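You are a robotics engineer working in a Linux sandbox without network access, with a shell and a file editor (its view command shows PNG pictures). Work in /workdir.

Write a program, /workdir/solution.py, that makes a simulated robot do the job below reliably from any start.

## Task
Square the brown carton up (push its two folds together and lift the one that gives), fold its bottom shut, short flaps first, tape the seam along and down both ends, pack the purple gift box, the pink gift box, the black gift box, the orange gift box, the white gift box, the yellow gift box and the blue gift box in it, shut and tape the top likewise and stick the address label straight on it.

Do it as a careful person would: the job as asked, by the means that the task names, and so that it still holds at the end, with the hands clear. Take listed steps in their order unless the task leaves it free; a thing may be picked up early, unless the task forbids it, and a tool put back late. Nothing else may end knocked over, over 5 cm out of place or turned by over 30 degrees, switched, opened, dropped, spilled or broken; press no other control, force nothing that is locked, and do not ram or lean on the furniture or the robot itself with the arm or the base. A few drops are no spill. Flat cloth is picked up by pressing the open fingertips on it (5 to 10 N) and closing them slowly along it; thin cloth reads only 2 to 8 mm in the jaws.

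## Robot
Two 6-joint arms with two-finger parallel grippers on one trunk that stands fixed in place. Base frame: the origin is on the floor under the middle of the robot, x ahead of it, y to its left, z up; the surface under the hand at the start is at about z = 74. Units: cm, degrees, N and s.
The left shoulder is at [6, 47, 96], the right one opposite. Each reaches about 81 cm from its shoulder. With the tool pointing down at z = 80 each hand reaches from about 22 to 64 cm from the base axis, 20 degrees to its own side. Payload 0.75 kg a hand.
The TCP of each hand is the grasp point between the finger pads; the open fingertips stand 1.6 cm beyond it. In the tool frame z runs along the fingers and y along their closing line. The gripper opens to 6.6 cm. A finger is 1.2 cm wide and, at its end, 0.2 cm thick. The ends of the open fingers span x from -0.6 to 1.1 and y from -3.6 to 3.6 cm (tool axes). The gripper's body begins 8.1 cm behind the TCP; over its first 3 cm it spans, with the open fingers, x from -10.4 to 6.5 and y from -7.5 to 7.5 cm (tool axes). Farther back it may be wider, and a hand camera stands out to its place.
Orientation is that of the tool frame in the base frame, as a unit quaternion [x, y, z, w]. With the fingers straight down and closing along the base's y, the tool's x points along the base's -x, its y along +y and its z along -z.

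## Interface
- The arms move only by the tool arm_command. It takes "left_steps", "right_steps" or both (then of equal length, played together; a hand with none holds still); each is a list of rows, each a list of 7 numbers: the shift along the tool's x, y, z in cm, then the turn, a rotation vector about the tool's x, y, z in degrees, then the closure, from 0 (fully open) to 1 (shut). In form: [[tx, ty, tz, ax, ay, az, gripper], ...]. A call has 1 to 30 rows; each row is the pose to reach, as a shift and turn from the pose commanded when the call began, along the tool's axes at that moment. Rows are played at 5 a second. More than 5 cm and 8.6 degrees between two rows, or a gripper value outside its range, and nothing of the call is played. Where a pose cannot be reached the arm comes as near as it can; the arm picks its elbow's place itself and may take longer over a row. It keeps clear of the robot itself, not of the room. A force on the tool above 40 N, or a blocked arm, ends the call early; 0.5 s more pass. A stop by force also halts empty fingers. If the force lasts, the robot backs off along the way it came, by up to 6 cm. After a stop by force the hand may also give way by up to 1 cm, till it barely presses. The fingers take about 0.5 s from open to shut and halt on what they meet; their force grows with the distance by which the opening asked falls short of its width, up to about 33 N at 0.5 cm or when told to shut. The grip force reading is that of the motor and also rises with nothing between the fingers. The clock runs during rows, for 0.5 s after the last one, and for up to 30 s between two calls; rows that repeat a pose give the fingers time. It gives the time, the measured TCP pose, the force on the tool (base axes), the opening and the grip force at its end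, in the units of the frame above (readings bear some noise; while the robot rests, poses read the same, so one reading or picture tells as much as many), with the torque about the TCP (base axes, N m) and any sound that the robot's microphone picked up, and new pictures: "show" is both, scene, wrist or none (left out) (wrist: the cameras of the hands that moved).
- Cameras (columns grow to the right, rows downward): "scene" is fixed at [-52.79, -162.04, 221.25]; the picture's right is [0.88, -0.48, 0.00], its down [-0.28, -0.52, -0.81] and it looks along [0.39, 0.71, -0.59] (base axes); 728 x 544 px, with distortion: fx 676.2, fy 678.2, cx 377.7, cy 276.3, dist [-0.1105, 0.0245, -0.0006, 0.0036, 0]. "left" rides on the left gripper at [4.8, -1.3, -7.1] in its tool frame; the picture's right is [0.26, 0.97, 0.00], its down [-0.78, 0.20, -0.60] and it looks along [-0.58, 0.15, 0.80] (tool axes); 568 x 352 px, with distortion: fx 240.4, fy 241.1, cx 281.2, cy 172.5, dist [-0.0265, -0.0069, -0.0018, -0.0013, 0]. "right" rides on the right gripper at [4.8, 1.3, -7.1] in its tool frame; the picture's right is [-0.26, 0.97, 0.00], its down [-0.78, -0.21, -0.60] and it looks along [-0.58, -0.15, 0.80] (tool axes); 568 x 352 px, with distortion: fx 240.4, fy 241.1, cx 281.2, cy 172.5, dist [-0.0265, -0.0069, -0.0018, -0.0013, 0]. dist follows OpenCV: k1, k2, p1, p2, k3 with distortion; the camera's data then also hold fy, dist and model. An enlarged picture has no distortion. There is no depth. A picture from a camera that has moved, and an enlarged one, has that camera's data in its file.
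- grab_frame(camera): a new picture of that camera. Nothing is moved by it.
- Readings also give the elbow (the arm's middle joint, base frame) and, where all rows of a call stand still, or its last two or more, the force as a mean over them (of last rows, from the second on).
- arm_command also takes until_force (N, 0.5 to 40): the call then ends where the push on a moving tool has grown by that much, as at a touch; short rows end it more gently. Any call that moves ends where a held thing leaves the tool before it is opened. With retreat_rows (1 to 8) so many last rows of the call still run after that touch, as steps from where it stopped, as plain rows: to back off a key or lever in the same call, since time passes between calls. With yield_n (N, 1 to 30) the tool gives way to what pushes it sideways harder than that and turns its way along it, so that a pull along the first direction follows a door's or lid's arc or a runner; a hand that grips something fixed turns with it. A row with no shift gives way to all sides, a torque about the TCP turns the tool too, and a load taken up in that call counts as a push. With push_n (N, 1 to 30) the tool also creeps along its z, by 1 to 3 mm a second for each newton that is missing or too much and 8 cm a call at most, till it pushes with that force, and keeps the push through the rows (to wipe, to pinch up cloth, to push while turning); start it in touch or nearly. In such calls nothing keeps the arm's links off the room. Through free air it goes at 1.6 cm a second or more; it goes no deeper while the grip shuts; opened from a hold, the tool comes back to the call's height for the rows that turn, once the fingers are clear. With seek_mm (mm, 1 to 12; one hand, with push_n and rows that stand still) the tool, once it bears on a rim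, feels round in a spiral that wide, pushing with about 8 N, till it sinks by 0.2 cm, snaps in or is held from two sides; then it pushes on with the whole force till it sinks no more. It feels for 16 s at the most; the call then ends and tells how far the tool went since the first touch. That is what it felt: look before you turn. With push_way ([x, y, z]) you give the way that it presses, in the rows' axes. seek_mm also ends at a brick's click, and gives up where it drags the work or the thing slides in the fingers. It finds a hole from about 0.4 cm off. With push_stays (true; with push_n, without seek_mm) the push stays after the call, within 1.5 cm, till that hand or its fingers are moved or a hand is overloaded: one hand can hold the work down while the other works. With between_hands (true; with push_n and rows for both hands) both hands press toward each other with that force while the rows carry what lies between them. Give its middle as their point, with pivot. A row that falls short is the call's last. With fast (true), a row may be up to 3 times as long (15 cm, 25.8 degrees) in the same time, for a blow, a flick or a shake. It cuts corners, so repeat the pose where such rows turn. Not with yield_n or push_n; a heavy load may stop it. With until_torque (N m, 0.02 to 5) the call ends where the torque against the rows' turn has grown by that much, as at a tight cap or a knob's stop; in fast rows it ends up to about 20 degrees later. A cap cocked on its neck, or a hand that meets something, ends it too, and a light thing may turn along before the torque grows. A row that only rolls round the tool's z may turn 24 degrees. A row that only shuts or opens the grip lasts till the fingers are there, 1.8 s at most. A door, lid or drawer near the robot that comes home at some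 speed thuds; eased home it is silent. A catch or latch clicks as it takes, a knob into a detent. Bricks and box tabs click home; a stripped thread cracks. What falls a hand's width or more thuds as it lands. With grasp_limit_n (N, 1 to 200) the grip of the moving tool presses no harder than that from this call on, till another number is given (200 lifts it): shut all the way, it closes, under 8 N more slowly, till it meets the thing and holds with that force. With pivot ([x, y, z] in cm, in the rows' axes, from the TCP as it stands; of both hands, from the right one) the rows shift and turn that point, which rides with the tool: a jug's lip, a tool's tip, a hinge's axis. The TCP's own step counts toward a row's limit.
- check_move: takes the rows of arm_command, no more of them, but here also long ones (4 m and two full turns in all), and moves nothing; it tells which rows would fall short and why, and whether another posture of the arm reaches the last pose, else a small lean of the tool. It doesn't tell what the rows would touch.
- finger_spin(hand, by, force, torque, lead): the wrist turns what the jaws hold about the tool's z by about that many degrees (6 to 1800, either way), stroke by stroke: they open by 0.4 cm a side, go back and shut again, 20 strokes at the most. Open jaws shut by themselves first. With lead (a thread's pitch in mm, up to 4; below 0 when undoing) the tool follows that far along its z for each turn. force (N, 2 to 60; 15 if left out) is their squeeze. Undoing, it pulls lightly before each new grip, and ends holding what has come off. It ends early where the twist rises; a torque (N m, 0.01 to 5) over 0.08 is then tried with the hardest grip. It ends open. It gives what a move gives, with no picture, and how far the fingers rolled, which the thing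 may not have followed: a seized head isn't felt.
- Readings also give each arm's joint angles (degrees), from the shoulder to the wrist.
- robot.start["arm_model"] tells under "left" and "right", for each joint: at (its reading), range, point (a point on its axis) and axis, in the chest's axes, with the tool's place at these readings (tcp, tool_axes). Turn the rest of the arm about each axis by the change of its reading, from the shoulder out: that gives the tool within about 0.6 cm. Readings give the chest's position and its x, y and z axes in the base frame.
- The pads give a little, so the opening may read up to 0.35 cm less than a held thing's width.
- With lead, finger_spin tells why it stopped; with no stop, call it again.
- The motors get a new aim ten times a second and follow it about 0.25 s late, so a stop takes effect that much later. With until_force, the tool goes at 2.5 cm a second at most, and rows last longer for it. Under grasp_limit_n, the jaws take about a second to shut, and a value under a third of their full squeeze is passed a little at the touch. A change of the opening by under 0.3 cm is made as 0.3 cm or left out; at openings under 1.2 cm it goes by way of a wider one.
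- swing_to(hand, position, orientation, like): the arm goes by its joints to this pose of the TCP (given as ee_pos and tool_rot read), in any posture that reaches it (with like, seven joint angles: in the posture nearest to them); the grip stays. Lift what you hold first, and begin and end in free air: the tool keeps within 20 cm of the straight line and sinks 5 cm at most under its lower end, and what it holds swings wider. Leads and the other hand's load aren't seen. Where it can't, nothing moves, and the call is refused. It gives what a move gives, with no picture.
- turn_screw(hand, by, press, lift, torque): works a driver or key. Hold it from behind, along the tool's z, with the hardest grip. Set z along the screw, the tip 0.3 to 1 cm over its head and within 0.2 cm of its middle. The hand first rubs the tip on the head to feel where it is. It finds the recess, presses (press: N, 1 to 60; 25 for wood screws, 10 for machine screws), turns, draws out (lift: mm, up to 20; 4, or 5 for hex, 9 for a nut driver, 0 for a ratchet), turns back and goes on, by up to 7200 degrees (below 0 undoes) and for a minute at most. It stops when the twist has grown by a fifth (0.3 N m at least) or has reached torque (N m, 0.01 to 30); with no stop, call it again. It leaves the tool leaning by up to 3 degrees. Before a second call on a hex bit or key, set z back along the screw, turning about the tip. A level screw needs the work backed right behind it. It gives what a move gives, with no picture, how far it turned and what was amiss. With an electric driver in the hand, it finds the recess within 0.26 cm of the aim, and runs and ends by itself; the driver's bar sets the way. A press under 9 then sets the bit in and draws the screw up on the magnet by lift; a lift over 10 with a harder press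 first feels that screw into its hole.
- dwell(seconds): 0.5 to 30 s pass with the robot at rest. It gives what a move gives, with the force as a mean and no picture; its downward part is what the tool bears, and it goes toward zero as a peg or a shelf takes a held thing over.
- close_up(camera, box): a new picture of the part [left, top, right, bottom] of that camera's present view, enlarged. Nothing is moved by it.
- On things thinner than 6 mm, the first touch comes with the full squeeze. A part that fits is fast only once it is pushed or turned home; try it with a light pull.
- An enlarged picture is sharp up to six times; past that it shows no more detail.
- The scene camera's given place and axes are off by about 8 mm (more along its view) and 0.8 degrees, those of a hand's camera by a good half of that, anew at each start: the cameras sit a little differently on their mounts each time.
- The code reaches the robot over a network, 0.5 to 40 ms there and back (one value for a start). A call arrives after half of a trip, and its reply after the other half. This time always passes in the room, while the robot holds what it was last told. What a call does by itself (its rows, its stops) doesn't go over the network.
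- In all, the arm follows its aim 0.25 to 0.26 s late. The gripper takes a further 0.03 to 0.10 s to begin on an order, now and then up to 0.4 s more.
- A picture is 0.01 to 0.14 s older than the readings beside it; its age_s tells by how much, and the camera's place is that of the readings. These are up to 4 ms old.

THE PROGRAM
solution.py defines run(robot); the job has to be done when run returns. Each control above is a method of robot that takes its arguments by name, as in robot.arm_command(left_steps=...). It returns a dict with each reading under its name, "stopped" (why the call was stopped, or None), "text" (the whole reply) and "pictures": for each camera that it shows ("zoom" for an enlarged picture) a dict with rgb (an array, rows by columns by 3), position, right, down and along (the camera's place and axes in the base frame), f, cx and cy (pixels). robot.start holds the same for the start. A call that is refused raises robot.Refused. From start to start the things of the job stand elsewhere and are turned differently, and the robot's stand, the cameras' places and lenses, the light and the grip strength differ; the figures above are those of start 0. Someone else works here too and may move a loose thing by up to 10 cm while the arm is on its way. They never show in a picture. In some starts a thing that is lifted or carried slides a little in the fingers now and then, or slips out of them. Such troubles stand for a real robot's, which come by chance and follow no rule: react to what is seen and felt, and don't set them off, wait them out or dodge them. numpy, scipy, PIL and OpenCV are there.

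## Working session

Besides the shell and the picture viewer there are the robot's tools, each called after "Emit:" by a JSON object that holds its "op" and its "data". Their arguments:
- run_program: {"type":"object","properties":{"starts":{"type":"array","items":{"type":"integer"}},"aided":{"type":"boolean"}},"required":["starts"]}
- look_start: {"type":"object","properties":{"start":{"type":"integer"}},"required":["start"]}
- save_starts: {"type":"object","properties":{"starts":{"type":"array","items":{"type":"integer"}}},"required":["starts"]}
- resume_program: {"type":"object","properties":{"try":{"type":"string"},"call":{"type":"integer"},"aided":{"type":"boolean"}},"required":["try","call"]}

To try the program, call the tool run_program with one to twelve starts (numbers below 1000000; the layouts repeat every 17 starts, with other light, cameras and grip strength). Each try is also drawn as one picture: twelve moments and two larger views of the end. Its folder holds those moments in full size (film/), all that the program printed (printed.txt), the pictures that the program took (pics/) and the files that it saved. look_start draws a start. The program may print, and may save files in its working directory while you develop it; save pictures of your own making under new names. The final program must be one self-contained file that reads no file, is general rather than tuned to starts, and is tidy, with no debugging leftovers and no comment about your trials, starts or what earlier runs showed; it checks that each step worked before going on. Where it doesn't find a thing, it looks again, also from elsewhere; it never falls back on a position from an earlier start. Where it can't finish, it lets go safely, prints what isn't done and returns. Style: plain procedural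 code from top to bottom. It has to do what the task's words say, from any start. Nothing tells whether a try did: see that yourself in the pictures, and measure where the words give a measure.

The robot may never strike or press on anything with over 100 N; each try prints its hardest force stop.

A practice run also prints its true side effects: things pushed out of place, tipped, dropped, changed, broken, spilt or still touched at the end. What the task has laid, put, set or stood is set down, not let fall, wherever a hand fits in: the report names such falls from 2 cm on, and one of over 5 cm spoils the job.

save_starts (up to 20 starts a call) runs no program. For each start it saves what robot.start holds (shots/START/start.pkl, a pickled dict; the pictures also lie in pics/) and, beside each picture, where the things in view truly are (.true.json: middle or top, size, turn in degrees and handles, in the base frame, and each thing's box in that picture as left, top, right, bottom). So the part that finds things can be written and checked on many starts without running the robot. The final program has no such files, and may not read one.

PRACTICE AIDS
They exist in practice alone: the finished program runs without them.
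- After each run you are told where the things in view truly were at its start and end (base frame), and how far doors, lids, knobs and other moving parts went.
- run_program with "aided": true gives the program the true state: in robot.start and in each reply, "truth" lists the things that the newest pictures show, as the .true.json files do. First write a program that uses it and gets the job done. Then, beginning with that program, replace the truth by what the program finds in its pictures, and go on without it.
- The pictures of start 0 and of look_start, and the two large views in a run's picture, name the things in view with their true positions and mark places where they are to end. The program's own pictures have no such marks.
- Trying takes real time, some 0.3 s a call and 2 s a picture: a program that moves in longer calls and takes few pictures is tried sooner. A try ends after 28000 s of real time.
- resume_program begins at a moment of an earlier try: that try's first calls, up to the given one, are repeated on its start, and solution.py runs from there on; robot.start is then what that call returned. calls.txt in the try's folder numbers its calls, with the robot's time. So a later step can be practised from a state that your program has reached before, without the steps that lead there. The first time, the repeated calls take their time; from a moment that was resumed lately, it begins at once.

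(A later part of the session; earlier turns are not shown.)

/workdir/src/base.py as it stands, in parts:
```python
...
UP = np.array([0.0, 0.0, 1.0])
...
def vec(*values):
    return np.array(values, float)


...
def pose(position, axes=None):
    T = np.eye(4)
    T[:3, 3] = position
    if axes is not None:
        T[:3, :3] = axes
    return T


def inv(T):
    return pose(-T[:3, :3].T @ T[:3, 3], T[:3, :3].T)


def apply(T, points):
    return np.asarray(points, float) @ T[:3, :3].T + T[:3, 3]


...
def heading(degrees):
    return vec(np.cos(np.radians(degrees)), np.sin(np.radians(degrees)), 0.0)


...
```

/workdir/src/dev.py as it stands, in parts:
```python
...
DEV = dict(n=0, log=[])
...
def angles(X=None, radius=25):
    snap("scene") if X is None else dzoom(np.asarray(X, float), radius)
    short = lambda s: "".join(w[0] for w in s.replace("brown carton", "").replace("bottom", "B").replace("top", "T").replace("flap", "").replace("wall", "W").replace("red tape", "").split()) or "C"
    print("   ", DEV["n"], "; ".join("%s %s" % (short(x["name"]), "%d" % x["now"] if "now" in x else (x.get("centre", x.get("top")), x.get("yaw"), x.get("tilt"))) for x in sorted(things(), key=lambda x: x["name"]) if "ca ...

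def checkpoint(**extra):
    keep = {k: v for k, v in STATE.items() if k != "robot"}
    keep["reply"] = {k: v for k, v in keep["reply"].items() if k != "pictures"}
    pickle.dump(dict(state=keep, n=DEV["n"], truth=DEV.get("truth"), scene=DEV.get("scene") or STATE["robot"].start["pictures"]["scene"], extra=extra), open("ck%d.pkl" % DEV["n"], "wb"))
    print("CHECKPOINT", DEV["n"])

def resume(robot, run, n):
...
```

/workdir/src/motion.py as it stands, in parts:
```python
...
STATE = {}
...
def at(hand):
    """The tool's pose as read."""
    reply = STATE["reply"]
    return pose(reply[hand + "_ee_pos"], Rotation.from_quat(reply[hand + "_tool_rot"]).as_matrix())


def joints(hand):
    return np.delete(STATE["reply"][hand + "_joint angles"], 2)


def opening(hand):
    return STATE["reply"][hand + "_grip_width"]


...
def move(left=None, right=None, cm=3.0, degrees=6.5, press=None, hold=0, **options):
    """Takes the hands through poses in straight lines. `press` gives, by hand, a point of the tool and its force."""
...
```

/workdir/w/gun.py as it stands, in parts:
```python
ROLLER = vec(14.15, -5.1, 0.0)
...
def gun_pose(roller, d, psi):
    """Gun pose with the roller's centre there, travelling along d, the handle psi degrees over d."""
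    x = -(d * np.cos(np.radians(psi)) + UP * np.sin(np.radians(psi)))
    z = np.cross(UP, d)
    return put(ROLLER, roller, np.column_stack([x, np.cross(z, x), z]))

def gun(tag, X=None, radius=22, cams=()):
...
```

```bash
cd /workdir && cat src/motion.py src/dev.py mk.sh lp.sh pm.sh
```

```text
# ---------------------------------------------------------------- arms

FRICTION = vec(0.12, 0.35, 0.37, 0.12, 0.16, 0.23)
SAG_GAIN = vec(0.0, 0.155, 0.08, 0.8, 0.4, 1.0)
SAG_BIAS = vec(0.0, 0.15, 0.0, 0.0, 0.0, 0.0)
GIVE = vec(1.0, 0.3, 0.45, 3.0, 1.5, 3.0)
TIP = vec(0.25, 0.0, 1.6)
STATE = {}


class Trouble(Exception):
    """A step cannot be done or did not work."""


def joint_lines(hand, q):
    """The six joint axes, a point on each, and the tool pose."""
    elbow, wrist, T = arm_frames(hand, q)
    s = SIDE[hand]
    waist = rot_z(-s * q[0])
    fore = waist @ rot_y(q[1] + q[2])
    axes = np.array([-s * UP, waist[:, 1], waist[:, 1], -s * fore[:, 2],
                     (fore @ rot_z(-s * q[3]))[:, 1], -s * T[:3, 2]])
    return axes, np.array([SHOULDER[hand], SHOULDER[hand], elbow, wrist, wrist, wrist]), T


def torques(axes, points, place, force):
    return (np.cross((place - points) / 100, force) * axes).sum(1)


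def lead(hand, q, slack, press):
    """By how much the joints' aim must lead them, against weight, friction and what the tool presses on."""
    axes, points, T = joint_lines(hand, q)
    weight = np.zeros(6)
    for kg, centre, joints in ((0.8, 0.3 * points[1] + 0.7 * points[2], 2), (0.75, 0.4 * points[2] + 0.6 * points[3], 3),
                               (0.9, apply(T, (-1, 0, -13)), 6)):
        weight[:joints] += torques(axes, points, centre, -9.81 * kg * UP)[:joints]
    sag = SAG_BIAS + SAG_GAIN * weight
    friction = FRICTION + vec(0, 0.53 * abs(sag[1]), 0, 0, 0, 0)
    loads = [load for load in (STATE[hand]["load"], press) if load is not None]
    return friction * slack - sag + GIVE * sum(torques(axes, points, apply(T, p), f) for p, f in loads)


def at(hand):
    """The tool's pose as read."""
    reply = STATE["reply"]
    return pose(reply[hand + "_ee_pos"], Rotation.from_quat(reply[hand + "_tool_rot"]).as_matrix())


def joints(hand):
    return np.delete(STATE["reply"][hand + "_joint angles"], 2)


def opening(hand):
    return STATE["reply"][hand + "_grip_width"]


def goal(hand):
    return STATE[hand]["goal"]


def shifted(T, shift):
    return pose(T[:3, 3] + shift, T[:3, :3])


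def lag(hand, point=TIP):
    return apply(at(hand), point) - apply(goal(hand), point)


def put(point, place, axes):
    """The tool pose with these axes that brings this point of the tool to that place."""
    return pose(np.asarray(place, float) - axes @ np.asarray(point, float), axes)


def lean(direction, degrees):
    return -UP * np.cos(np.radians(degrees)) + unit(direction) * np.sin(np.radians(degrees))


def posture(hand, T, near):
    """The joint angles for this pose that lie nearest to `near`, and their margin to the limits."""
    postures = arm_postures(hand, T)
    if not postures:
        return near, -99.0
    return min(postures, key=lambda p: np.abs(p[0] - near).sum())


def call(name, **arguments):
    reply = getattr(STATE["robot"], name)(**arguments)
    if "left_ee_pos" in reply:
        STATE["reply"] = reply
    return reply


def begin(robot):
    STATE.update(robot=robot, reply=robot.start)
    for hand in HANDS:
        STATE[hand] = dict(q=joints(hand), grip=0.0, load=None, slack=np.zeros(6), goal=at(hand), aim=at(hand))


def swing(hand, T, like=None):
    """Goes by the joints to this pose; it also puts the known aim in step with the robot's."""
    arm = STATE[hand]
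    q, margin = posture(hand, T, arm["q"] if like is None else like)
    if margin < -3:
        raise Trouble("the %s hand cannot reach %s" % (hand, T[:3, 3].round()))
    slack = np.clip((q - joints(hand)) / 0.5, -1, 1)
    aimed = q + lead(hand, q, slack, None)
    aim = arm_frames(hand, aimed)[2]
    reply = call("swing_to", hand=hand, position=aim[:3, 3].tolist(), like=np.insert(aimed, 2, 0.0).tolist(),
                 orientation=Rotation.from_matrix(aim[:3, :3]).as_quat().tolist())
    arm.update(goal=T, q=q, slack=slack, aim=aim)
    return not reply["stopped"]


def steps_needed(starts, ends, cm, degrees):
    steps = [inv(A) @ B for A, B in zip(starts, ends)]
    longest = max(max(np.linalg.norm(s[:3, 3]) / cm, np.linalg.norm(rotvec(s[:3, :3])) / degrees) for s in steps)
    return max(1, int(np.ceil(longest - 1e-6)))


def next_row(hand, last, T, press):
    q, margin = posture(hand, T, last["q"])
    if margin < -3:
        raise Trouble("the %s hand cannot reach %s" % (hand, T[:3, 3].round()))
    slack = np.clip(last["slack"] + (q - last["q"]) / 0.15, -1, 1)
    return dict(goal=T, q=q, slack=slack, aim=arm_frames(hand, q + lead(hand, q, slack, press))[2])


def plan_rows(ways, cm, degrees, press):
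    """Cuts the hands' ways into short rows that are played together."""
    rows = [{hand: STATE[hand] for hand in ways}]
    for k in range(max(len(way) for way in ways.values())):
        starts = {hand: rows[-1][hand]["goal"] for hand in ways}
        ends = {hand: way[min(k, len(way) - 1)] for hand, way in ways.items()}
        count = steps_needed(starts.values(), ends.values(), cm, degrees)
        for i in range(count):
            last, row = rows[-1], {}
            for hand in ways:
                pressing = press[hand][k] if isinstance(press.get(hand), list) else press.get(hand)
                row[hand] = next_row(hand, last[hand], blend(starts[hand], ends[hand], (i + 1) / count), pressing)
            parts = steps_needed([last[hand]["aim"] for hand in ways], [row[hand]["aim"] for hand in ways], 4.8, 8.3)
            rows += [{hand: dict(row[hand], aim=blend(last[hand]["aim"], row[hand]["aim"], (j + 1) / parts)) for hand in ways}
                     for j in range(parts)]
    return rows[1:]


def move(left=None, right=None, cm=3.0, degrees=6.5, press=None, hold=0, **options):
    """Takes the hands through poses in straight lines. `press` gives, by hand, a point of the tool and its force."""
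    ways = {hand: way if isinstance(way, list) else [way] for hand, way in zip(HANDS, (left, right)) if way is not None}
    rows = plan_rows(ways, cm, degrees, press or {})
    rows += rows[-1:] * hold
    for first in range(0, len(rows), 30):
        part, steps = rows[first:first + 30], {}
        for hand in ways:
            relative = [inv(STATE[hand]["aim"]) @ row[hand]["aim"] for row in part]
            steps[hand + "_steps"] = [[*T[:3, 3].tolist(), *rotvec(T[:3, :3]).tolist(), STATE[hand]["grip"]] for T in relative]
        reply = call("arm_command", **steps, **options)
        for hand in ways:
            STATE[hand].update(part[-1][hand])
        if reply["stopped"]:
            print("stopped:", reply["stopped"])
            for hand in ways:
                swing(hand, at(hand), joints(hand))
            return False
    return True


def fingers(hand, closure, rows=3, **options):
    STATE[hand]["grip"] = closure
    call("arm_command", **{hand + "_steps": [[0, 0, 0, 0, 0, 0, closure]] * rows}, **options)


def best_posture(hand, way):
    """The posture at the first pose from which the whole way goes best, and the least margin on that way."""
    best = None, -99.0
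    for first, margin in arm_postures(hand, way[0]):
        q = first
        for A, B in zip(way, way[1:]):
            step = inv(A) @ B
            count = 1 + int(max(np.linalg.norm(step[:3, 3]) / 3, np.linalg.norm(rotvec(step[:3, :3])) / 6))
            for i in range(count):
                new, room = posture(hand, blend(A, B, (i + 1) / count), q)
                margin, q = min(margin, room, 40 - np.abs(new - q).max()), new
        if margin > best[1]:
            best = first, margin
    return best


import pickle, os, glob, copy
from PIL import Image
np.set_printoptions(precision=2, suppress=True, linewidth=200)
DEV = dict(n=0, log=[])
_call = call

def call(name, **arguments):
    reply = _call(name, **arguments)
    DEV["n"] += 1
    if reply.get("truth"): DEV["truth"] = reply["truth"]
    return reply

_move = move
def move(*a, **k):
    ok = _move(*a, **k)
    r = STATE["reply"]
    for h in HANDS:
        if k.get(h) is not None and ok:
            s = STATE[h]
            DEV["log"].append((h, s["q"], posture(h, s["aim"], s["q"])[0], posture(h, at(h), s["q"])[0], s["slack"], r[h + "_wrist_force"], r[h + "_ft_torque"], DEV["n"], s["load"]))
    return ok

def show(h, tag=""):
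    r = STATE["reply"]; T = at(h); A = goal(h)
    print(DEV["n"], tag, h[0], "pos", T[:3, 3].round(1), "lag", lag(h).round(1), "rot", rotvec(T[:3, :3] @ A[:3, :3].T).round(1), "F", np.round(r[h + "_wrist_force"]), "w", r[h + "_grip_width"], "q", joints(h).round().astype(int))

def dproject(p, X):
    d = np.atleast_2d(X) - p["position"]
    z = d @ p["along"]
    x, y = d @ p["right"] / z, d @ p["down"] / z
    return np.column_stack([p["cx"] + p["f"] * x, p["cy"] + p.get("fy", p["f"]) * y])

def snap(cam, name=None, box=None):
    r = call("grab_frame", camera=cam) if box is None else call("close_up", camera=cam, box=[int(b) for b in box])
    p = next(iter(r["pictures"].values()))
    name = "%s%03d" % (name or cam[0], DEV["n"])
    Image.fromarray(p["rgb"]).save(name + ".png")
    pickle.dump(p | {"truth": r.get("truth"), "tools": {h: at(h) for h in HANDS}, "q": {h: joints(h) for h in HANDS}}, open(name + ".pkl", "wb"))
    return p

def dzoom(X, radius=25):
    p = DEV.get("scene") or STATE["robot"].start["pictures"]["scene"]
    u, v = dproject(p, X)[0]
    r = radius * p["f"] / np.linalg.norm(X - p["position"])
    return snap("scene", "z", [max(0, u - r * 1.33), max(0, v - r), min(727, u + r * 1.33), min(543, v + r)])

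def things():
    t = DEV.get("truth") or STATE["robot"].start["truth"]
    return t["things"] if isinstance(t, dict) else t

def truth(name):
    return next((x for x in things() if x["name"] == name), None)

def angles(X=None, radius=25):
    snap("scene") if X is None else dzoom(np.asarray(X, float), radius)
    short = lambda s: "".join(w[0] for w in s.replace("brown carton", "").replace("bottom", "B").replace("top", "T").replace("flap", "").replace("wall", "W").replace("red tape", "").split()) or "C"
    print("   ", DEV["n"], "; ".join("%s %s" % (short(x["name"]), "%d" % x["now"] if "now" in x else (x.get("centre", x.get("top")), x.get("yaw"), x.get("tilt"))) for x in sorted(things(), key=lambda x: x["name"]) if "carton" in x["name"] or "tape" in x["name"]))

def checkpoint(**extra):
    keep = {k: v for k, v in STATE.items() if k != "robot"}
    keep["reply"] = {k: v for k, v in keep["reply"].items() if k != "pictures"}
    pickle.dump(dict(state=keep, n=DEV["n"], truth=DEV.get("truth"), scene=DEV.get("scene") or STATE["robot"].start["pictures"]["scene"], extra=extra), open("ck%d.pkl" % DEV["n"], "wb"))
    print("CHECKPOINT", DEV["n"])

def resume(robot, run, n):
    c = pickle.load(open(glob.glob("/workdir/runs/%03d_*/ck%d.pkl" % (run, n))[0], "rb"))
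    if "state" in c: STATE.update(c["state"])
    else:
        STATE["reply"] = c["last"]
        for h in HANDS: STATE[h] = dict(q=c["q"][h], grip=c["grip"][h], load=None, slack=c["slack"][h], goal=c["goal"][h], aim=c["aim"][h])
    STATE["robot"] = robot
    DEV.update(n=c["n"], scene=c["scene"], truth=c.get("truth"))
    return c["extra"]

def run(robot):
    try:
        trial(robot)
    except (Trouble, robot.Refused) as e:
        print("TROUBLE", DEV["n"], e)
    pickle.dump(DEV["log"], open("log.pkl", "wb"))
    print(" " * 1500)
#!/bin/bash
# usage: mk.sh files...
cat "$@" > /workdir/solution.py && python3 -m py_compile /workdir/solution.py && wc -l /workdir/solution.py
#!/bin/bash
d=$(ls -d /workdir/runs/* | tail -1); echo $d; cut -c1-${1:-260} $d/printed.txt | grep -v '^ *$'
#!/bin/bash
# usage: pm.sh cols scale names...   (mosaic from the last run)
d=$(ls -d /workdir/runs/* | tail -1); c=$1; s=$2; shift 2
rm -f /workdir/w/m.png; cd $d; python3 /workdir/w/mos.py $c $s $(for n in "$@"; do ls $n.png; done)
```

```bash
cd /workdir && cat src/vision.py src/shapes.py w/fl.py w/gun.py
```

```text
# ---------------------------------------------------------------- pictures and solids

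def view_of(picture):
    """A picture together with its camera."""
    return dict(rgb=picture["rgb"], tone=np.sqrt(cv2.GaussianBlur(picture["rgb"].astype(np.float32), (0, 0), 0.7)),
                eye=pose(picture["position"], np.column_stack([picture["right"], picture["down"], picture["along"]])),
                focal=vec(picture["f"], picture.get("fy", picture["f"])), centre=vec(picture["cx"], picture["cy"]),
                dist=np.asarray(picture.get("dist", np.zeros(5)), float), masks=[])


def project(view, points, eye=None):
    local = apply(inv(view["eye"] if eye is None else eye), np.atleast_2d(points))
    x, y = np.clip(local[:, :2] / np.maximum(local[:, 2:], 0.1), -1.7, 1.7).T
    k1, k2, p1, p2, k3 = view["dist"]
    r2 = x * x + y * y
    gain = 1 + r2 * (k1 + r2 * (k2 + r2 * k3))
    bent = np.column_stack([x * gain + 2 * p1 * x * y + p2 * (r2 + 2 * x * x), y * gain + p1 * (r2 + 2 * y * y) + 2 * p2 * x * y])
    return bent * view["focal"] + view["centre"]


def in_picture(view, points, border=3):
    local, pixels = apply(inv(view["eye"]), np.atleast_2d(points)), project(view, points)
    size = vec(*view["rgb"].shape[1::-1])
    return ((local[:, 2] > 1) & (np.abs(local[:, :2]) < local[:, 2:] * size / view["focal"] * 1.5 + np.abs(view["centre"] - size / 2)
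                                 / view["focal"] * local[:, 2:]).all(1) & (pixels > border).all(1) & (pixels < size - 1 - border).all(1))


def on_level(view, pixels, height):
    """Where the rays through these pixels meet a level plane."""
    matrix = np.array([[view["focal"][0], 0, view["centre"][0]], [0, view["focal"][1], view["centre"][1]], [0, 0, 1]])
    flat = cv2.undistortPoints(np.asarray(pixels, float).reshape(-1, 1, 2), matrix, view["dist"])[:, 0]
    rays = np.column_stack([flat, np.ones(len(flat))]) @ view["eye"][:3, :3].T
    return view["eye"][:3, 3] + rays * (height - view["eye"][2, 3]) / rays[:, 2:]


def sample(image, pixels):
    grid = pixels.reshape(-1, pixels.shape[-2], 2).astype(np.float32)
    values = cv2.remap(image, grid[..., 0], grid[..., 1], cv2.INTER_LINEAR, borderMode=cv2.BORDER_REPLICATE)
    return values.reshape(pixels.shape[:-1] + image.shape[2:])


def prism(T, outline, low, high):
    """A convex solid: the corners of its lower and upper face, anticlockwise. Over eight corners a face, it counts as round."""
    outline = np.asarray(outline, float)
    return np.array([apply(T, np.column_stack([outline, np.full(len(outline), z)])) for z in (low, high)])


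def block(T, low, high):
    return prism(T, [(low[0], low[1]), (high[0], low[1]), (high[0], high[1]), (low[0], high[1])], low[2], high[2])


def drum(T, centre, radius, low, high, corners=32):
    angles = np.linspace(0, 2 * np.pi, corners, endpoint=False)
    return prism(T, np.column_stack([np.cos(angles), np.sin(angles)]) * radius + centre[:2], low, high)


def faces_of(solid):
    """Outward normals and offsets: the sides, then the lower and the upper face."""
    low, high = solid
    cap = np.cross(low[1] - low[0], low[2] - low[1])
    normals = np.vstack([np.cross(np.roll(low, -1, 0) - low, high - low), -cap, cap])
    normals /= np.linalg.norm(normals, axis=1)[:, None]
    return normals, (normals * np.vstack([low, low[0], high[0]])).sum(1)


def hidden(points, eye, solids, skin=0.06):
    """Which points lie behind these solids."""
    out = np.zeros(len(points), bool)
    for solid in solids:
        normals, offsets = faces_of(solid)
        start, rate = normals @ eye - offsets + skin, (points - eye) @ normals.T
        cross = -start / np.where(np.abs(rate) < 1e-9, 1e-9, rate)
        enter = np.where(rate < 0, cross, 0).max(1)
        out |= np.maximum(enter, 0) < np.where(rate >= 0, cross, 1).min(1).clip(max=1)
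    return out


def edge_marks(solids, view, spacing, others=()):
    """Marks along the edges that show: the two corners (counted through all solids) that each lies between, and how far along."""
    eye, marks, first = view["eye"][:3, 3], [], 0
    for solid in solids:
        normals, offsets = faces_of(solid)
        seen, k = normals @ eye > offsets, solid.shape[1]
        for i in range(k):
            j = (i + 1) % k
            for a, b, shows in ((i, j, seen[i] or seen[k]), (k + i, k + j, seen[i] or seen[k + 1]),
                                (j, k + j, seen[i] != seen[j] if k > 8 else seen[i] or seen[j])):
                if shows:
                    marks.append((first + a, first + b))
        first += 2 * k
    corners, pairs = corners_of(solids), np.array(marks)
    lengths = np.linalg.norm(project(view, corners[pairs[:, 0]]) - project(view, corners[pairs[:, 1]]), axis=1)
    counts = np.clip(np.round(lengths / spacing), lengths > spacing / 4, 40).astype(int)
    pairs, shares = np.repeat(pairs, counts, 0), np.concatenate([(np.arange(n) + 0.5) / max(n, 1) for n in counts])
    points = marked(corners, (pairs, shares))
    keep = in_picture(view, points)
    keep[keep] = ~hidden(points[keep], eye, list(solids) + list(others) + view["masks"])
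    return pairs[keep], shares[keep]


def corners_of(solids):
    return np.concatenate([solid.reshape(-1, 3) for solid in solids])


def marked(corners, marks, further=0.0):
    pairs, shares = marks
    return corners[pairs[:, 0]] + (shares[:, None] + further) * (corners[pairs[:, 1]] - corners[pairs[:, 0]])


def edge_profiles(view, corners, marks, reach):
    """For each mark its pixel, the edge's normal there, and the colour contrast at steps along that normal."""
    pixels = project(view, marked(corners, marks))
    along = project(view, marked(corners, marks, 0.01)) - pixels
    along /= np.maximum(np.linalg.norm(along, axis=1), 1e-9)[:, None]
    normals, steps = along[:, ::-1] * (1, -1), np.arange(-reach - 1, reach + 1.01, 0.5)
    lines = pixels[:, None] + normals[:, None] * steps[None, :, None]
    tones = sum(sample(view["tone"], lines + along[:, None] * k) for k in (-1.5, 0, 1.5)) / 3
    return pixels, normals, steps[1:-1], np.linalg.norm(tones[:, 2:] - tones[:, :-2], axis=2)


def match_edges(view, corners, marks, reach):
    """For each mark the nearest strong edge in the picture: a pixel on it, its normal and how much it counts."""
    pixels, normals, steps, contrast = edge_profiles(view, corners, marks, reach)
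    peaks = (contrast[:, 1:-1] >= contrast[:, 2:]) & (contrast[:, 1:-1] >= contrast[:, :-2])
    merit = peaks * np.sqrt(contrast[:, 1:-1]) * np.exp(-0.7 * (steps[1:-1] / reach) ** 2)
    best, rows = merit.argmax(1) + 1, np.arange(len(pixels))
    before, peak, after = (contrast[rows, best + k] for k in (-1, 0, 1))
    shift = steps[best] + np.clip(0.25 * (before - after) / np.minimum(before - 2 * peak + after, -1e-6), -0.5, 0.5)
    return pixels + normals * shift[:, None], normals, np.clip((peak - 0.12) / 0.4, 0, 1) * (merit.max(1) > 0)


def fit_edges(views, model, start, spread, reaches=(8, 5, 3, 2), spacing=7, others=()):
    """Moves the numbers of a model till its edges lie on those in the views. `model` gives the solids and the cameras' poses.
    Returns the numbers, their standard errors and the share of the marks that found an edge."""
    x, spread = np.array(start, float), np.asarray(spread, float)
    for reach in reaches:
        (solids, eyes), found = model(x), []
        for k, (view, eye) in enumerate(zip(views, eyes)):
            view = dict(view, eye=eye)
            marks = edge_marks(solids, view, spacing, others)
            if len(marks[1]):
                found.append((k, marks, *match_edges(view, corners_of(solids), marks, reach)))
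        if not found:
            return x, spread, 0.0

        def misses(numbers):
            solids, eyes = model(numbers)
            corners = corners_of(solids)
            return np.concatenate([((project(views[k], marked(corners, marks), eyes[k]) - pixels) * normals).sum(1)
                                   for k, marks, pixels, normals, _ in found])

        miss, trust = misses(x), np.concatenate([item[4] for item in found])
        slopes = np.column_stack([(misses(x + 0.01 * step) - miss) / 0.01 for step in np.diag(spread)])
        change = np.zeros(len(x))
        for width in np.geomspace(reach, max(0.6, reach / 5), 6):
            weights = trust / (1 + ((miss + slopes @ change) / width) ** 2) ** 2 / 4
            stiffness = slopes.T @ (slopes * weights[:, None]) + np.eye(len(x))
            change = -np.linalg.solve(stiffness, slopes.T @ (weights * miss) + (x - start) / spread)
        x = x + change * spread
    share = np.mean((np.abs(miss + slopes @ change) < 1) & (trust > 0.3))
    return x, np.sqrt(np.diag(np.linalg.inv(stiffness))) * spread, share


def nudge(numbers):
    """The pose of a shift and a rotation vector."""
    return pose(numbers[:3], from_rotvec(numbers[3:6]))


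def flat_pose(x, y, yaw, z=TABLE):
    return pose((x, y, z), rot_z(yaw))


# ---------------------------------------------------------------- the things

GIFT = vec(5.0, 5.0, 3.8)
ROLLER, ROLL, HANDLE = vec(14.15, -5.1, 0.0), vec(3.67, 0.92, 0.0), vec(-8.9, -1.72, 0.0)


def gift_solid(T):
    return block(T, GIFT * (-0.5, -0.5, 0), GIFT * (0.5, 0.5, 1))


def gun_solids(T):
    """The tape gun about its middle: x from the handle to the roller, z along the roll's axis, away from the side plate."""
    angles = np.radians(np.arange(16) // 4 * 90 + np.tile((10, 35, 55, 80), 4))
    ring = np.column_stack([np.cos(angles), np.sin(angles)])
    handle = prism(T @ pose(HANDLE, np.roll(np.eye(3), 1, 0)), 0.7 * ring + np.sign(ring) * (0.45, 0.9), -6.35, 6.35)
    plate = prism(T, [(-3.8, -3.1), (9.6, -4.55), (9.6, -1.5), (3.7, 2.6), (-3.8, 2.25)], -2.9, -2.65)
    return [handle, drum(T, ROLL, 5.4, -2.4, 2.4), drum(T, ROLL, 3.78, 2.3, 2.42), drum(T, ROLLER, 1.2, -2.6, 2.6, 16), plate]

def choose(hand, ways, enough=20):
    """The first of these ways that the arm follows with room to spare, else the best; with its first posture."""
    best = None, None, -3.0
    for way in ways:
        q, margin = best_posture(hand, way)
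        if margin > best[2]:
            best = way, q, margin
        if margin >= enough:
            break
    if best[0] is None:
        raise Trouble("the %s hand cannot reach" % hand)
    print("   choose", hand, best[1].round(), round(best[2]))
    return best[:2]

def flap_tips(hinge, n, angles_, r):
    return [hinge + r * (UP * np.cos(a) + n * np.sin(a)) + 0.5 * (UP * np.sin(a) - n * np.cos(a)) for a in np.radians(angles_)]

def carton_now():
    t = truth("brown carton inside"); c = truth("brown carton")
    return vec(*t["top"][:2], 92.9), heading(t["yaw"] + 180), heading(t["yaw"] + 90)

ROLLER = vec(14.15, -5.1, 0.0)
GRIP = vec(-7.5, -1.69, 0.0)

def gun_in_tool(droop, pivot=(0, 0, -0.3), along=GRIP[0]):
    return pose(pivot, rot_y(droop) @ np.diag([-1.0, 1.0, -1.0])) @ pose(-vec(along, GRIP[1], 0))

def gun_pose(roller, d, psi):
    """Gun pose with the roller's centre there, travelling along d, the handle psi degrees over d."""
    x = -(d * np.cos(np.radians(psi)) + UP * np.sin(np.radians(psi)))
    z = np.cross(UP, d)
    return put(ROLLER, roller, np.column_stack([x, np.cross(z, x), z]))

def gun(tag, X=None, radius=22, cams=()):
    dzoom(apply(at("right"), (0, 0, 6)) if X is None else X, radius)
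    for cam in (None,) + tuple(cams):
        if cam: snap(cam)
        g = truth("red tape gun")
        extra = [x for x in things() if "tape" in x["name"] and "gun" not in x["name"]]
        if extra: print(extra)
        if g:
            I = inv(at("right")); c = apply(I, g["centre"]); hd = apply(I, g["handles"][0])
            print("   ", tag, DEV["n"], cam, "tilt", g.get("tilt"), "yaw", g["yaw"], "centre", g["centre"], "handle", g["handles"][0], "in tool", c.round(1), hd.round(1), "droop", round(np.degrees(np.arctan2(c[2] - hd[2], hd[0] - c[0]))), "w", opening("right"))
```

```bash
cd /workdir && for f in e9 up e20 e22 e23 e25 e26 e28; do echo "#### $f"; cat w/$f.py; done; ls w; cat solution.py | tail -40
```

```text
#### e9

def run(robot):
    e = resume(robot, 19, 14); o, u, v, z = e["o"], e["u"], e["v"], e["z"]
    P = lambda a, b, c: o + a * u + b * v + c * UP
    R = lambda a, c, t=12: put((0.25, -3.3, 1.6), P(a, -1, c), tool_axes(lean(u, t), u))
    move(right=R(-30.3, 0.7), cm=0.5); move(right=R(-28.3, 0.7), cm=0.5)
    move(right=R(-24.4, 0.7), cm=0.7); show("right"); show("left")
    def arc(th):
        c = vec(-10.6 - 17 * np.cos(np.radians(th)), 0.3 + 17 * np.sin(np.radians(th)))
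        d = unit(vec(13.4, 0.3) - c)
        c = c + d * np.interp(th, [2, 30, 60, 120], [3.2, 2.6, 1.6, 1.2])
        return R(c[0], c[1], np.interp(th, [20, 120], [12, 45]))
    for a0, a1 in ((2, 30), (30, 60), (60, 90), (90, 105), (105, 120)):
        move(right=[arc(a) for a in np.linspace(a0, a1, 8)[1:]]); show("right"); show("left"); angles(P(0, 0, 8), 24)
        checkpoint(o=o, u=u, v=v)
    move(right=sh("right", -u * 4 + UP * 1)); move(right=sh("right", -u * 10 + UP * 4)); angles(P(0, 0, 8), 24)
    note(robot.dwell(seconds=10)); angles(P(0, 0, 8), 24)
    checkpoint(o=o, u=u, v=v)
    quiet()
#### up

def stand_up(C0, C1, h="right", slant=25, dip=12):
    """C0: lying, x=u, y=up, z=away."""
    s = SIDE[h]
    u, v = C0[:3, 0], C0[:3, 2]
    spot = apply(C0, (s * 4.5, 8.5, -11.2))
    best = None
    for roll in (1, -1):
        R = tool_axes(v * np.cos(np.radians(slant)) - s * u * np.sin(np.radians(slant)), roll * UP)
        G = inv(C0) @ pose(spot, R)
        first = pose(spot, turn(u, dip) @ R)
        over = pose(C1[:3, 3], turn(C1[:3, 0], 11) @ C1[:3, :3])
        end = pose((C1 @ G)[:3, 3], (over @ G)[:3, :3])
        way = [shifted(first, -R[:, 2] * 7 + UP * 12), shifted(first, -R[:, 2] * 7), first]
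        for t in np.linspace(0, 1, 7):
            B = blend(first, end, t)
            tilt = np.radians(dip + t * (101 - dip) - 8 + np.array([-4, 0, 4]))
            way.append(pose((*B[:2, 3], TABLE + 2 + (17.2 * np.cos(tilt) + 25.2 * np.sin(tilt)).max()), B[:3, :3]))
        way.append(shifted(C1 @ G, -0.3 * UP))
        q, m = best_posture(h, way); print(roll, q, m)
        if best is None or m > best[0]: best = m, q, way
    m, q, way = best
    STATE[h]["grip"] = 0.0
    swing(h, way[0], q); move(**{h: way[1]}); move(**{h: way[2]}, cm=1.5)
    fingers(h, 1, 6, grasp_limit_n=20); show(h)
    for part in (way[3:4], way[4:7], way[7:10], way[10:]):
        move(**{h: part}, cm=1.5, degrees=4); show(h); angles(C1[:3, 3], 30)
    fingers(h, 0.5, 4)
    move(**{h: shifted(goal(h), -goal(h)[:3, 2] * 4 + 7 * UP)})

#### e20

def flap_tips(hinge, n, angles_, r):
    return [hinge + r * (UP * np.cos(a) + n * np.sin(a)) + 0.5 * (UP * np.sin(a) - n * np.cos(a)) for a in np.radians(angles_)]

def trial(robot):
    resume(robot, 35, 55)
    mid = vec(39.15, -5.3, 92.4); u = heading(85); v = heading(-5)
    A = np.arange(-20, 171, 10)
    ways = {}
    for h in HANDS:
        s = SIDE[h]; n = -s * u
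        R0 = tool_axes(-UP, turn(UP, 45 * s) @ u)
        W = [put(TIP, p, turn(np.cross(n, UP), np.interp(a, [0, 90, 165], [30, 20, -12])) @ R0) for a, p in zip(A, flap_tips(mid - 12.1 * n, n, A, 6.0))]
        ways[h] = W
        print(h, best_posture(h, [goal(h)] + W), W[0][:3, 2], W[0][:3, 0])
    L, R = ways["left"], ways["right"]
    move(left=shifted(L[0], 8 * UP), right=shifted(R[0], 8 * UP))
    for a, b in ((0, 12), (12, 15), (15, 17), (17, 19), (19, 20)):
        move(left=L[a:b], right=R[a:b], cm=1.0); show("left"); show("right"); angles(mid, 22)
    checkpoint()
    move(left=L[10:][::-1] + [shifted(L[10], UP * 10 + u * 5)], right=R[10:][::-1] + [shifted(R[10], UP * 10 - u * 5)]); angles(mid, 22)
    call("dwell", seconds=10); angles(mid, 22)
    checkpoint()
#### e22

def trial(robot):
    resume(robot, 37, 70)
    mid = vec(38.8, -5.5, 92.9); u = heading(85); v = heading(-5)
    C0 = pose(mid, rot_z(85)); C1 = pose(vec(37, -5, 92.9), rot_z(135))
    def pinch(roll):
        G = pose(mid - 8.6 * v + 6.5 * UP, tool_axes(lean(u, 35), roll * v))
        return [shifted(G, 7 * UP), G] + [blend(C0, C1, t) @ inv(C0) @ G for t in (0.33, 0.66, 1)]
    way, q = choose("right", [pinch(r) for r in (1, -1)])
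    move(left=shifted(goal("left"), u * 12))
    STATE["right"]["grip"] = 0.0
    swing("right", way[0], q); move(right=way[1]); fingers("right", 1, 5); move(right=way[2:], cm=1.5, degrees=3); fingers("right", 0.5)
    move(right=shifted(way[-1], 8 * UP)); fingers("right", 1); angles(mid, 22)
    mid, u, v = carton_now()
    checkpoint()
    ways = {}
    A = np.arange(-20, 111, 10)
    for h in HANDS:
        s = SIDE[h]; n = -s * v
        toward = np.sign((SHOULDER[h] - mid) @ u) * u
        def fold(side, roll):
            R = tool_axes(unit(lean(n, 33) - toward * np.tan(np.radians(side))), turn(UP, roll) @ u)
            W = [put(TIP, p, R) for p in flap_tips(mid - 8.55 * n, n, A, 6.0)]
            return [shifted(W[0], UP * 6)] + W
        ways[h], q = choose(h, [fold(side, roll) for side in (0, 15, 25) for roll in (0, 180)])
        swing(h, ways[h][0], q)
    L, R = ways["left"], ways["right"]
    for a, b in ((1, 6), (6, 10), (10, 13), (13, 15)):
        move(left=L[a:b], right=R[a:b], cm=1.0); show("left"); show("right"); angles(mid, 22)
    checkpoint()
    move(left=shifted(L[12], UP * 10 + v * 3), right=shifted(R[12], UP * 10 - v * 3)); angles(mid, 22)
    checkpoint()
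#### e23

def trial(robot):
    resume(robot, 42, 89)
    mid = vec(37.1, -5.3, 92.9); u = heading(131); v = heading(41)
    tip = apply(goal("right"), TIP)
    Rr = turn(u, -22) @ goal("right")[:3, :3]
    if Rr[2, 2] < goal("right")[2, 2]: Rr = turn(u, 22) @ goal("right")[:3, :3]
    move(right=put(TIP, vec(*tip[:2], 92.0), Rr), left=shifted(goal("left"), UP * 11 + v * 5)); angles(mid, 22)
    g = np.radians(38); w = u * np.sin(g) + v * np.cos(g); c = u * np.cos(g) - v * np.sin(g)
    def hold(roll):
        R = tool_axes(lean(-w, 48), roll * c)
        W = [put(TIP, p + 3.45 * c, R) for p in flap_tips(mid + 8.55 * v - 6.5 * u, -v, np.arange(25, 96, 10), 6.6)]
        return [shifted(W[0], 3 * UP + 2 * w)] + W + [shifted(W[-1], -1.0 * UP)]
    way, q = choose("left", [hold(r) for r in (1,)])
    STATE["left"]["grip"] = 0.0
    move(left=way[:2]); move(left=way[2:], cm=1); show("left"); angles(mid, 22)
    move(right=shifted(goal("right"), UP * 12 - v * 8)); show("left"); angles(mid, 22)
    dzoom(vec(46, -33, 76), 18); g = truth("red tape gun") or dict(centre=(46.2, -33.2, 76.7), yaw=-3); print(g)
    G = pose(vec(*g["centre"][:2], 76.7), rot_z(g["yaw"]))
    T = G @ inv(gun_in_tool(0))
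    STATE["right"]["grip"] = 0.0
    swing("right", shifted(T, UP * 22)); move(right=shifted(T, UP * 4)); move(right=T, cm=1); fingers("right", 1, 5, grasp_limit_n=200); show("right"); gun("gripped")
    checkpoint(G=G)
    move(right=shifted(T, UP * 27), cm=2); gun("lifted")
    STATE["right"]["load"] = (vec(0, 1, 8), 4.5 * UP)
    M = inv(gun_in_tool(135))
    A = gun_pose(vec(40, -30, 82), -u, 90) @ M
    move(right=A); show("right"); gun("turned")
    checkpoint(G=G)
    fingers("right", 1, 8, grasp_limit_n=10); gun("loose"); fingers("right", 1, 6, grasp_limit_n=200); gun("firm"); snap("right")
    checkpoint(G=G)
#### e25

def trial(robot):
    resume(robot, 44, 118)
    mid = vec(36.5, -5.0, 92.9); u = heading(130); v = heading(40)
    K = pose((4.96, 2.19, 8.01), Rotation.from_matrix([[0.697, -0.034, -0.716], [0.025, 0.999, -0.023], [0.717, -0.001, 0.697]]).as_matrix()); M = inv(K); RP = apply(K, ROLLER)
    STATE["right"]["load"] = (apply(K, (2, 0, 0)), 2.5 * UP)
    P = lambda a, c, psi, b=-0.4: gun_pose(mid + a * u + b * v + c * UP, -u, psi) @ M
    def look(tag):
        r = apply(at("right"), RP) - mid
        print(DEV["n"], tag, "roller", np.array([r @ u, r @ v, r[2]]).round(1), "lag", lag("right", RP).round(1), "F", np.round(STATE["reply"]["right_wrist_force"]), "w", opening("right"))
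        gun(tag, mid + (r @ u) * u, 13)
    move(right=P(16, -4.5, 85)); look("pre")
    move(right=P(12.0, -4.5, 85), cm=0.7); look("touch")
    move(right=P(10.5, -4.5, 85), cm=0.7); look("press")
    checkpoint()
    move(right=P(10.5, -1, 85), cm=0.7); look("up")
    move(right=[P(11, 0.0, 82), P(11.3, 0.3, 78), P(10.5, -0.3, 72), P(8.5, -1.0, 70)], cm=0.7); look("over")
    checkpoint()
    move(right=P(8.5, 4, 70), cm=0.7); look("lift")
    snap("right")
#### e26

def trial(robot):
    resume(robot, 46, 124)
    mid = vec(36.5, -5.0, 92.9); u = heading(130); v = heading(40)
    K = pose((4.96, 2.19, 8.01), Rotation.from_matrix([[0.697, -0.034, -0.716], [0.025, 0.999, -0.023], [0.717, -0.001, 0.697]]).as_matrix()); M = inv(K); RP = apply(K, ROLLER)
    STATE["right"]["load"] = (apply(K, (2, 0, 0)), 2.5 * UP)
    P = lambda a, c, psi, b=-0.4: gun_pose(mid + a * u + b * v + c * UP, -u, psi) @ M
    def look(tag):
        r = apply(at("right"), RP) - mid
        print(DEV["n"], tag, "roller", np.array([r @ u, r @ v, r[2]]).round(1), "lag", lag("right", RP).round(1), "F", np.round(STATE["reply"]["right_wrist_force"]), "w", opening("right"))
        gun(tag, mid + (r @ u) * u, 13)
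    move(right=P(8.0, -4.5, 88), cm=0.7); look("press")
    move(right=P(8.0, -1, 88), cm=0.7); look("up")
    move(right=[P(9.5, 0.5, 84), P(11, 1.3, 78), P(10.5, 1.0, 72), P(9.5, -1.0, 68), P(9, -2.0, 65)], cm=0.7); look("over")
    move(right=[P(7, -2.0, 65)], cm=0.7); look("along")
    checkpoint()
    move(right=P(7, 4, 70), cm=0.7); look("lift")
    move(right=[P(7, 5, 75, -8), P(-10, 5, 75, -14)]); look("away"); angles(mid + 8 * u, 10)
#### e28

def trial(robot):
    resume(robot, 47, 132)
    mid = vec(36.5, -5.0, 92.9); u = heading(130); v = heading(40)
    K = pose((4.96, 2.19, 8.01), Rotation.from_matrix([[0.697, -0.034, -0.716], [0.025, 0.999, -0.023], [0.717, -0.001, 0.697]]).as_matrix()); M = inv(K); RP = apply(K, ROLLER)
    P = lambda a, c, psi, b=-0.4: gun_pose(mid + a * u + b * v + c * UP, -u, psi) @ M
    def look(tag):
        r = apply(at("right"), RP) - mid
        print(DEV["n"], tag, "roller", np.array([r @ u, r @ v, r[2]]).round(1), "F", np.round(STATE["reply"]["right_wrist_force"]), "w", opening("right"))
    move(right=[P(11.5, -1, 70), P(12.5, 2, 70), P(10.5, 2, 68), P(10, 0, 68)], cm=1); look("top")
    L = goal("left")
    move(left=[shifted(L, 4 * UP), shifted(L, 4 * UP + 7 * v + 3 * u)]); fingers("left", 1); move(left=shifted(L, 0.5 * UP + 6.5 * v + 3 * u), cm=1); show("left")
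    angles(mid, 16)
    checkpoint()
    for a, c in ((7, 1.5), (3, 1.0), (-1, 0.5), (-5, 0.0), (-9, -0.5), (-11, -1.0)):
        move(right=[P(a + 3, c, 62), P(a, c, 62)], cm=1); look("at %s" % c); gun("", mid, 16)
    checkpoint()
dev.py
dry.py
e1.py
e10.py
e11.py
e12.py
e13.py
e14.py
e15.py
e16.py
e17.py
e18.py
e19.py
e2.py
e20.py
e21.py
e22.py
e23.py
e24.py
e25.py
e26.py
e27.py
e28.py
e3.py
e4.py
e5.py
e6.py
e7.py
e8.py
e9.py
fl.py
gun.py
m.png
m0.png
m1.png
m2.png
maps.py
mos.py
off.py
t1.py
t10.py
t11.py
t12.py
t13.py
t14.py
t2.py
t3.py
t4.py
t5.py
t6.py
t7.py
t8.py
t9.py
truths.py
up.py

ROLLER = vec(14.15, -5.1, 0.0)
GRIP = vec(-7.5, -1.69, 0.0)

def gun_in_tool(droop, pivot=(0, 0, -0.3), along=GRIP[0]):
    return pose(pivot, rot_y(droop) @ np.diag([-1.0, 1.0, -1.0])) @ pose(-vec(along, GRIP[1], 0))

def gun_pose(roller, d, psi):
    """Gun pose with the roller's centre there, travelling along d, the handle psi degrees over d."""
    x = -(d * np.cos(np.radians(psi)) + UP * np.sin(np.radians(psi)))
    z = np.cross(UP, d)
    return put(ROLLER, roller, np.column_stack([x, np.cross(z, x), z]))

def gun(tag, X=None, radius=22, cams=()):
    dzoom(apply(at("right"), (0, 0, 6)) if X is None else X, radius)
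    for cam in (None,) + tuple(cams):
        if cam: snap(cam)
        g = truth("red tape gun")
        extra = [x for x in things() if "tape" in x["name"] and "gun" not in x["name"]]
        if extra: print(extra)
        if g:
            I = inv(at("right")); c = apply(I, g["centre"]); hd = apply(I, g["handles"][0])
            print("   ", tag, DEV["n"], cam, "tilt", g.get("tilt"), "yaw", g["yaw"], "centre", g["centre"], "handle", g["handles"][0], "in tool", c.round(1), hd.round(1), "droop", round(np.degrees(np.arctan2(c[2] - hd[2], hd[0] - c[0]))), "w", opening("right"))

def trial(robot):
    resume(robot, 47, 132)
    mid = vec(36.5, -5.0, 92.9); u = heading(130); v = heading(40)
    K = pose((4.96, 2.19, 8.01), Rotation.from_matrix([[0.697, -0.034, -0.716], [0.025, 0.999, -0.023], [0.717, -0.001, 0.697]]).as_matrix()); M = inv(K); RP = apply(K, ROLLER)
    P = lambda a, c, psi, b=-0.4: gun_pose(mid + a * u + b * v + c * UP, -u, psi) @ M
    def look(tag):
        r = apply(at("right"), RP) - mid
        print(DEV["n"], tag, "roller", np.array([r @ u, r @ v, r[2]]).round(1), "F", np.round(STATE["reply"]["right_wrist_force"]), "w", opening("right"))
    move(right=[P(11.5, -1, 70), P(12.5, 2, 70), P(10.5, 2, 68), P(10, 0, 68)], cm=1); look("top")
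    L = goal("left")
    move(left=[shifted(L, 4 * UP), shifted(L, 4 * UP + 7 * v + 3 * u)]); fingers("left", 1); move(left=shifted(L, 0.5 * UP + 6.5 * v + 3 * u), cm=1); show("left")
    angles(mid, 16)
    checkpoint()
    for a, c in ((7, 1.5), (3, 1.0), (-1, 0.5), (-5, 0.0), (-9, -0.5), (-11, -1.0)):
        move(right=[P(a + 3, c, 62), P(a, c, 62)], cm=1); look("at %s" % c); gun("", mid, 16)
    checkpoint()
```

View /workdir/start0/pics/000_scene.png

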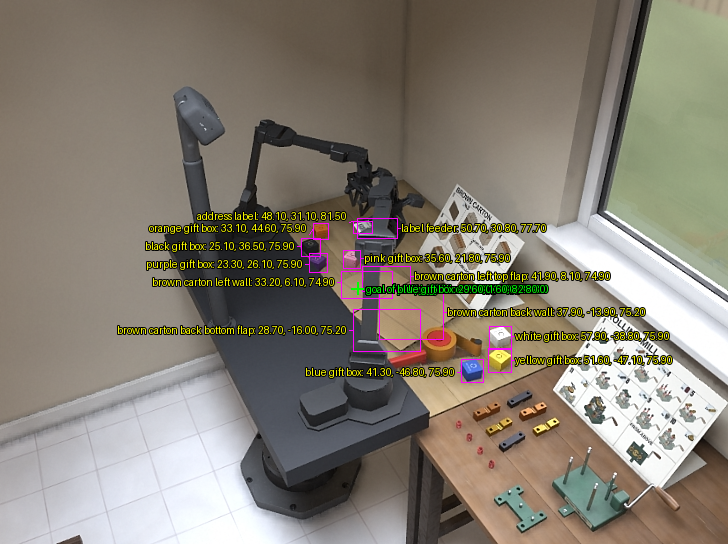

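```bash
cd /workdir && cat > w/e29.py <<'EOF'

def trial(robot):
    resume(robot, 49, 149)
    mid = vec(36.5, -5.0, 92.9); u = heading(130); v = heading(40)
    K = pose((4.96, 2.19, 8.01), Rotation.from_matrix([[0.697, -0.034, -0.716], [0.025, 0.999, -0.023], [0.717, -0.001, 0.697]]).as_matrix()); M = inv(K); RP = apply(K, ROLLER)
    P = lambda a, c, psi, b=-0.4: gun_pose(mid + a * u + b * v + c * UP, -u, psi) @ M
    def look(tag):
        r = apply(at("right"), RP) - mid
        print(DEV["n"], tag, "roller", np.array([r @ u, r @ v, r[2]]).round(1), "F", np.round(STATE["reply"]["right_wrist_force"]), "w", opening("right"), joints("right").round())
        gun(tag, mid - 12 * u - 2 * UP, 10)
    look("start")
    move(right=[P(-12.5, -0.5, 55), P(-13.5, -0.5, 48)], cm=1); look("edge")
    move(right=[P(-14, -1.5, 42), P(-12, -2.5, 38)], cm=1); look("wall")
    move(right=[P(-11, -2.5, 38), P(-11, -5.5, 35)], cm=1); look("down")
    checkpoint()
    move(right=[P(-11, -5.5, 50)], cm=1); look("cut")
    move(right=[P(-17, -5.5, 50), P(-20, 4, 70), P(-20, 6, 80, 10)], cm=2); look("away")
    angles(mid, 16)
    checkpoint()
EOF
./mk.sh src/base.py src/motion.py src/dev.py w/fl.py w/gun.py w/e29.py && cat w/dry.py && python3 w/dry.py 2>&1 | tail -20
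```

```text
446 /workdir/solution.py
"""Dry run of solution.py against an ideal robot (kinematics only)."""
import sys, os, pickle, numpy as np
sys.path.insert(0, "/workdir"); os.makedirs("/tmp/dry", exist_ok=True); os.chdir("/tmp/dry")
import solution as S
from scipy.spatial.transform import Rotation
class R:
    class Refused(Exception): pass
    def __init__(s, start):
        s.start = pickle.load(open("/workdir/shots/%d/start.pkl" % start, "rb"))
    def __getattr__(s, name):
        def f(**k):
            r = dict(S.STATE["reply"]); r["stopped"] = None; r["pictures"] = {"scene": s.start["pictures"]["scene"]}
            return r
        return f
S.at = lambda h: S.STATE[h]["goal"] if h in S.STATE and "goal" in S.STATE[h] else S.pose(S.STATE["reply"][h + "_ee_pos"], Rotation.from_quat(S.STATE["reply"][h + "_tool_rot"]).as_matrix())
S.joints = lambda h: S.STATE[h]["q"] if h in S.STATE else np.delete(S.STATE["reply"][h + "_joint angles"], 2)
S.angles = lambda *a, **k: None
if len(sys.argv) > 2: exec(sys.argv[2])
S.snap = lambda *a, **k: None
S.gun = lambda *a, **k: None
S.run(R(int(sys.argv[1]) if len(sys.argv) > 1 else 14))
149 start roller [-11.   -0.4  -1. ] F [-5. -1.  0.] w 2.19 [ 19.   1.  87.  41.  59. -23.]
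150 edge roller [-13.5  -0.4  -0.5] F [-5. -1.  0.] w 2.19 [  5.  11.  82.  57.  71. -31.]
151 wall roller [-12.   -0.4  -2.5] F [-5. -1.  0.] w 2.19 [  1.  17.  86.  66.  73. -37.]
152 down roller [-11.   -0.4  -5.5] F [-5. -1.  0.] w 2.19 [  1.  20.  91.  70.  72. -43.]
CHECKPOINT 152
153 cut roller [-11.   -0.4  -5.5] F [-5. -1.  0.] w 2.19 [  9.   8.  94.  59.  62. -38.]
TROUBLE 153 the right hand cannot reach [ 56. -16. 122.]
                                                                                                                                                                                                                                                                                                                                                                                                                                                                                                                                                                                                                                                                                                                                                                                                                                                                                                                                                                                                                                                                                                                                                                                                                                                                                                                                                                                                                                                                                                                                                            
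```

```bash
cd /workdir && sed -i 's/P(-17, -5.5, 50), P(-20, 4, 70), P(-20, 6, 80, 10)/P(-17, -5.5, 50), P(-22, 3, 60), P(-26, 4, 70, -10)/' w/e29.py && ./mk.sh src/base.py src/motion.py src/dev.py w/fl.py w/gun.py w/e29.py && python3 w/dry.py 2>&1 | cut -c1-200 | tail -4
```

```text
446 /workdir/solution.py
153 cut roller [-11.   -0.4  -5.5] F [-5. -1.  0.] w 2.19 [  9.   8.  94.  59.  62. -38.]
154 away roller [-26. -10.   4.] F [-5. -1.  0.] w 2.19 [ -4.  -2.  79.  42.  81. -36.]
CHECKPOINT 154
                                                                                                                                                                                                        
```

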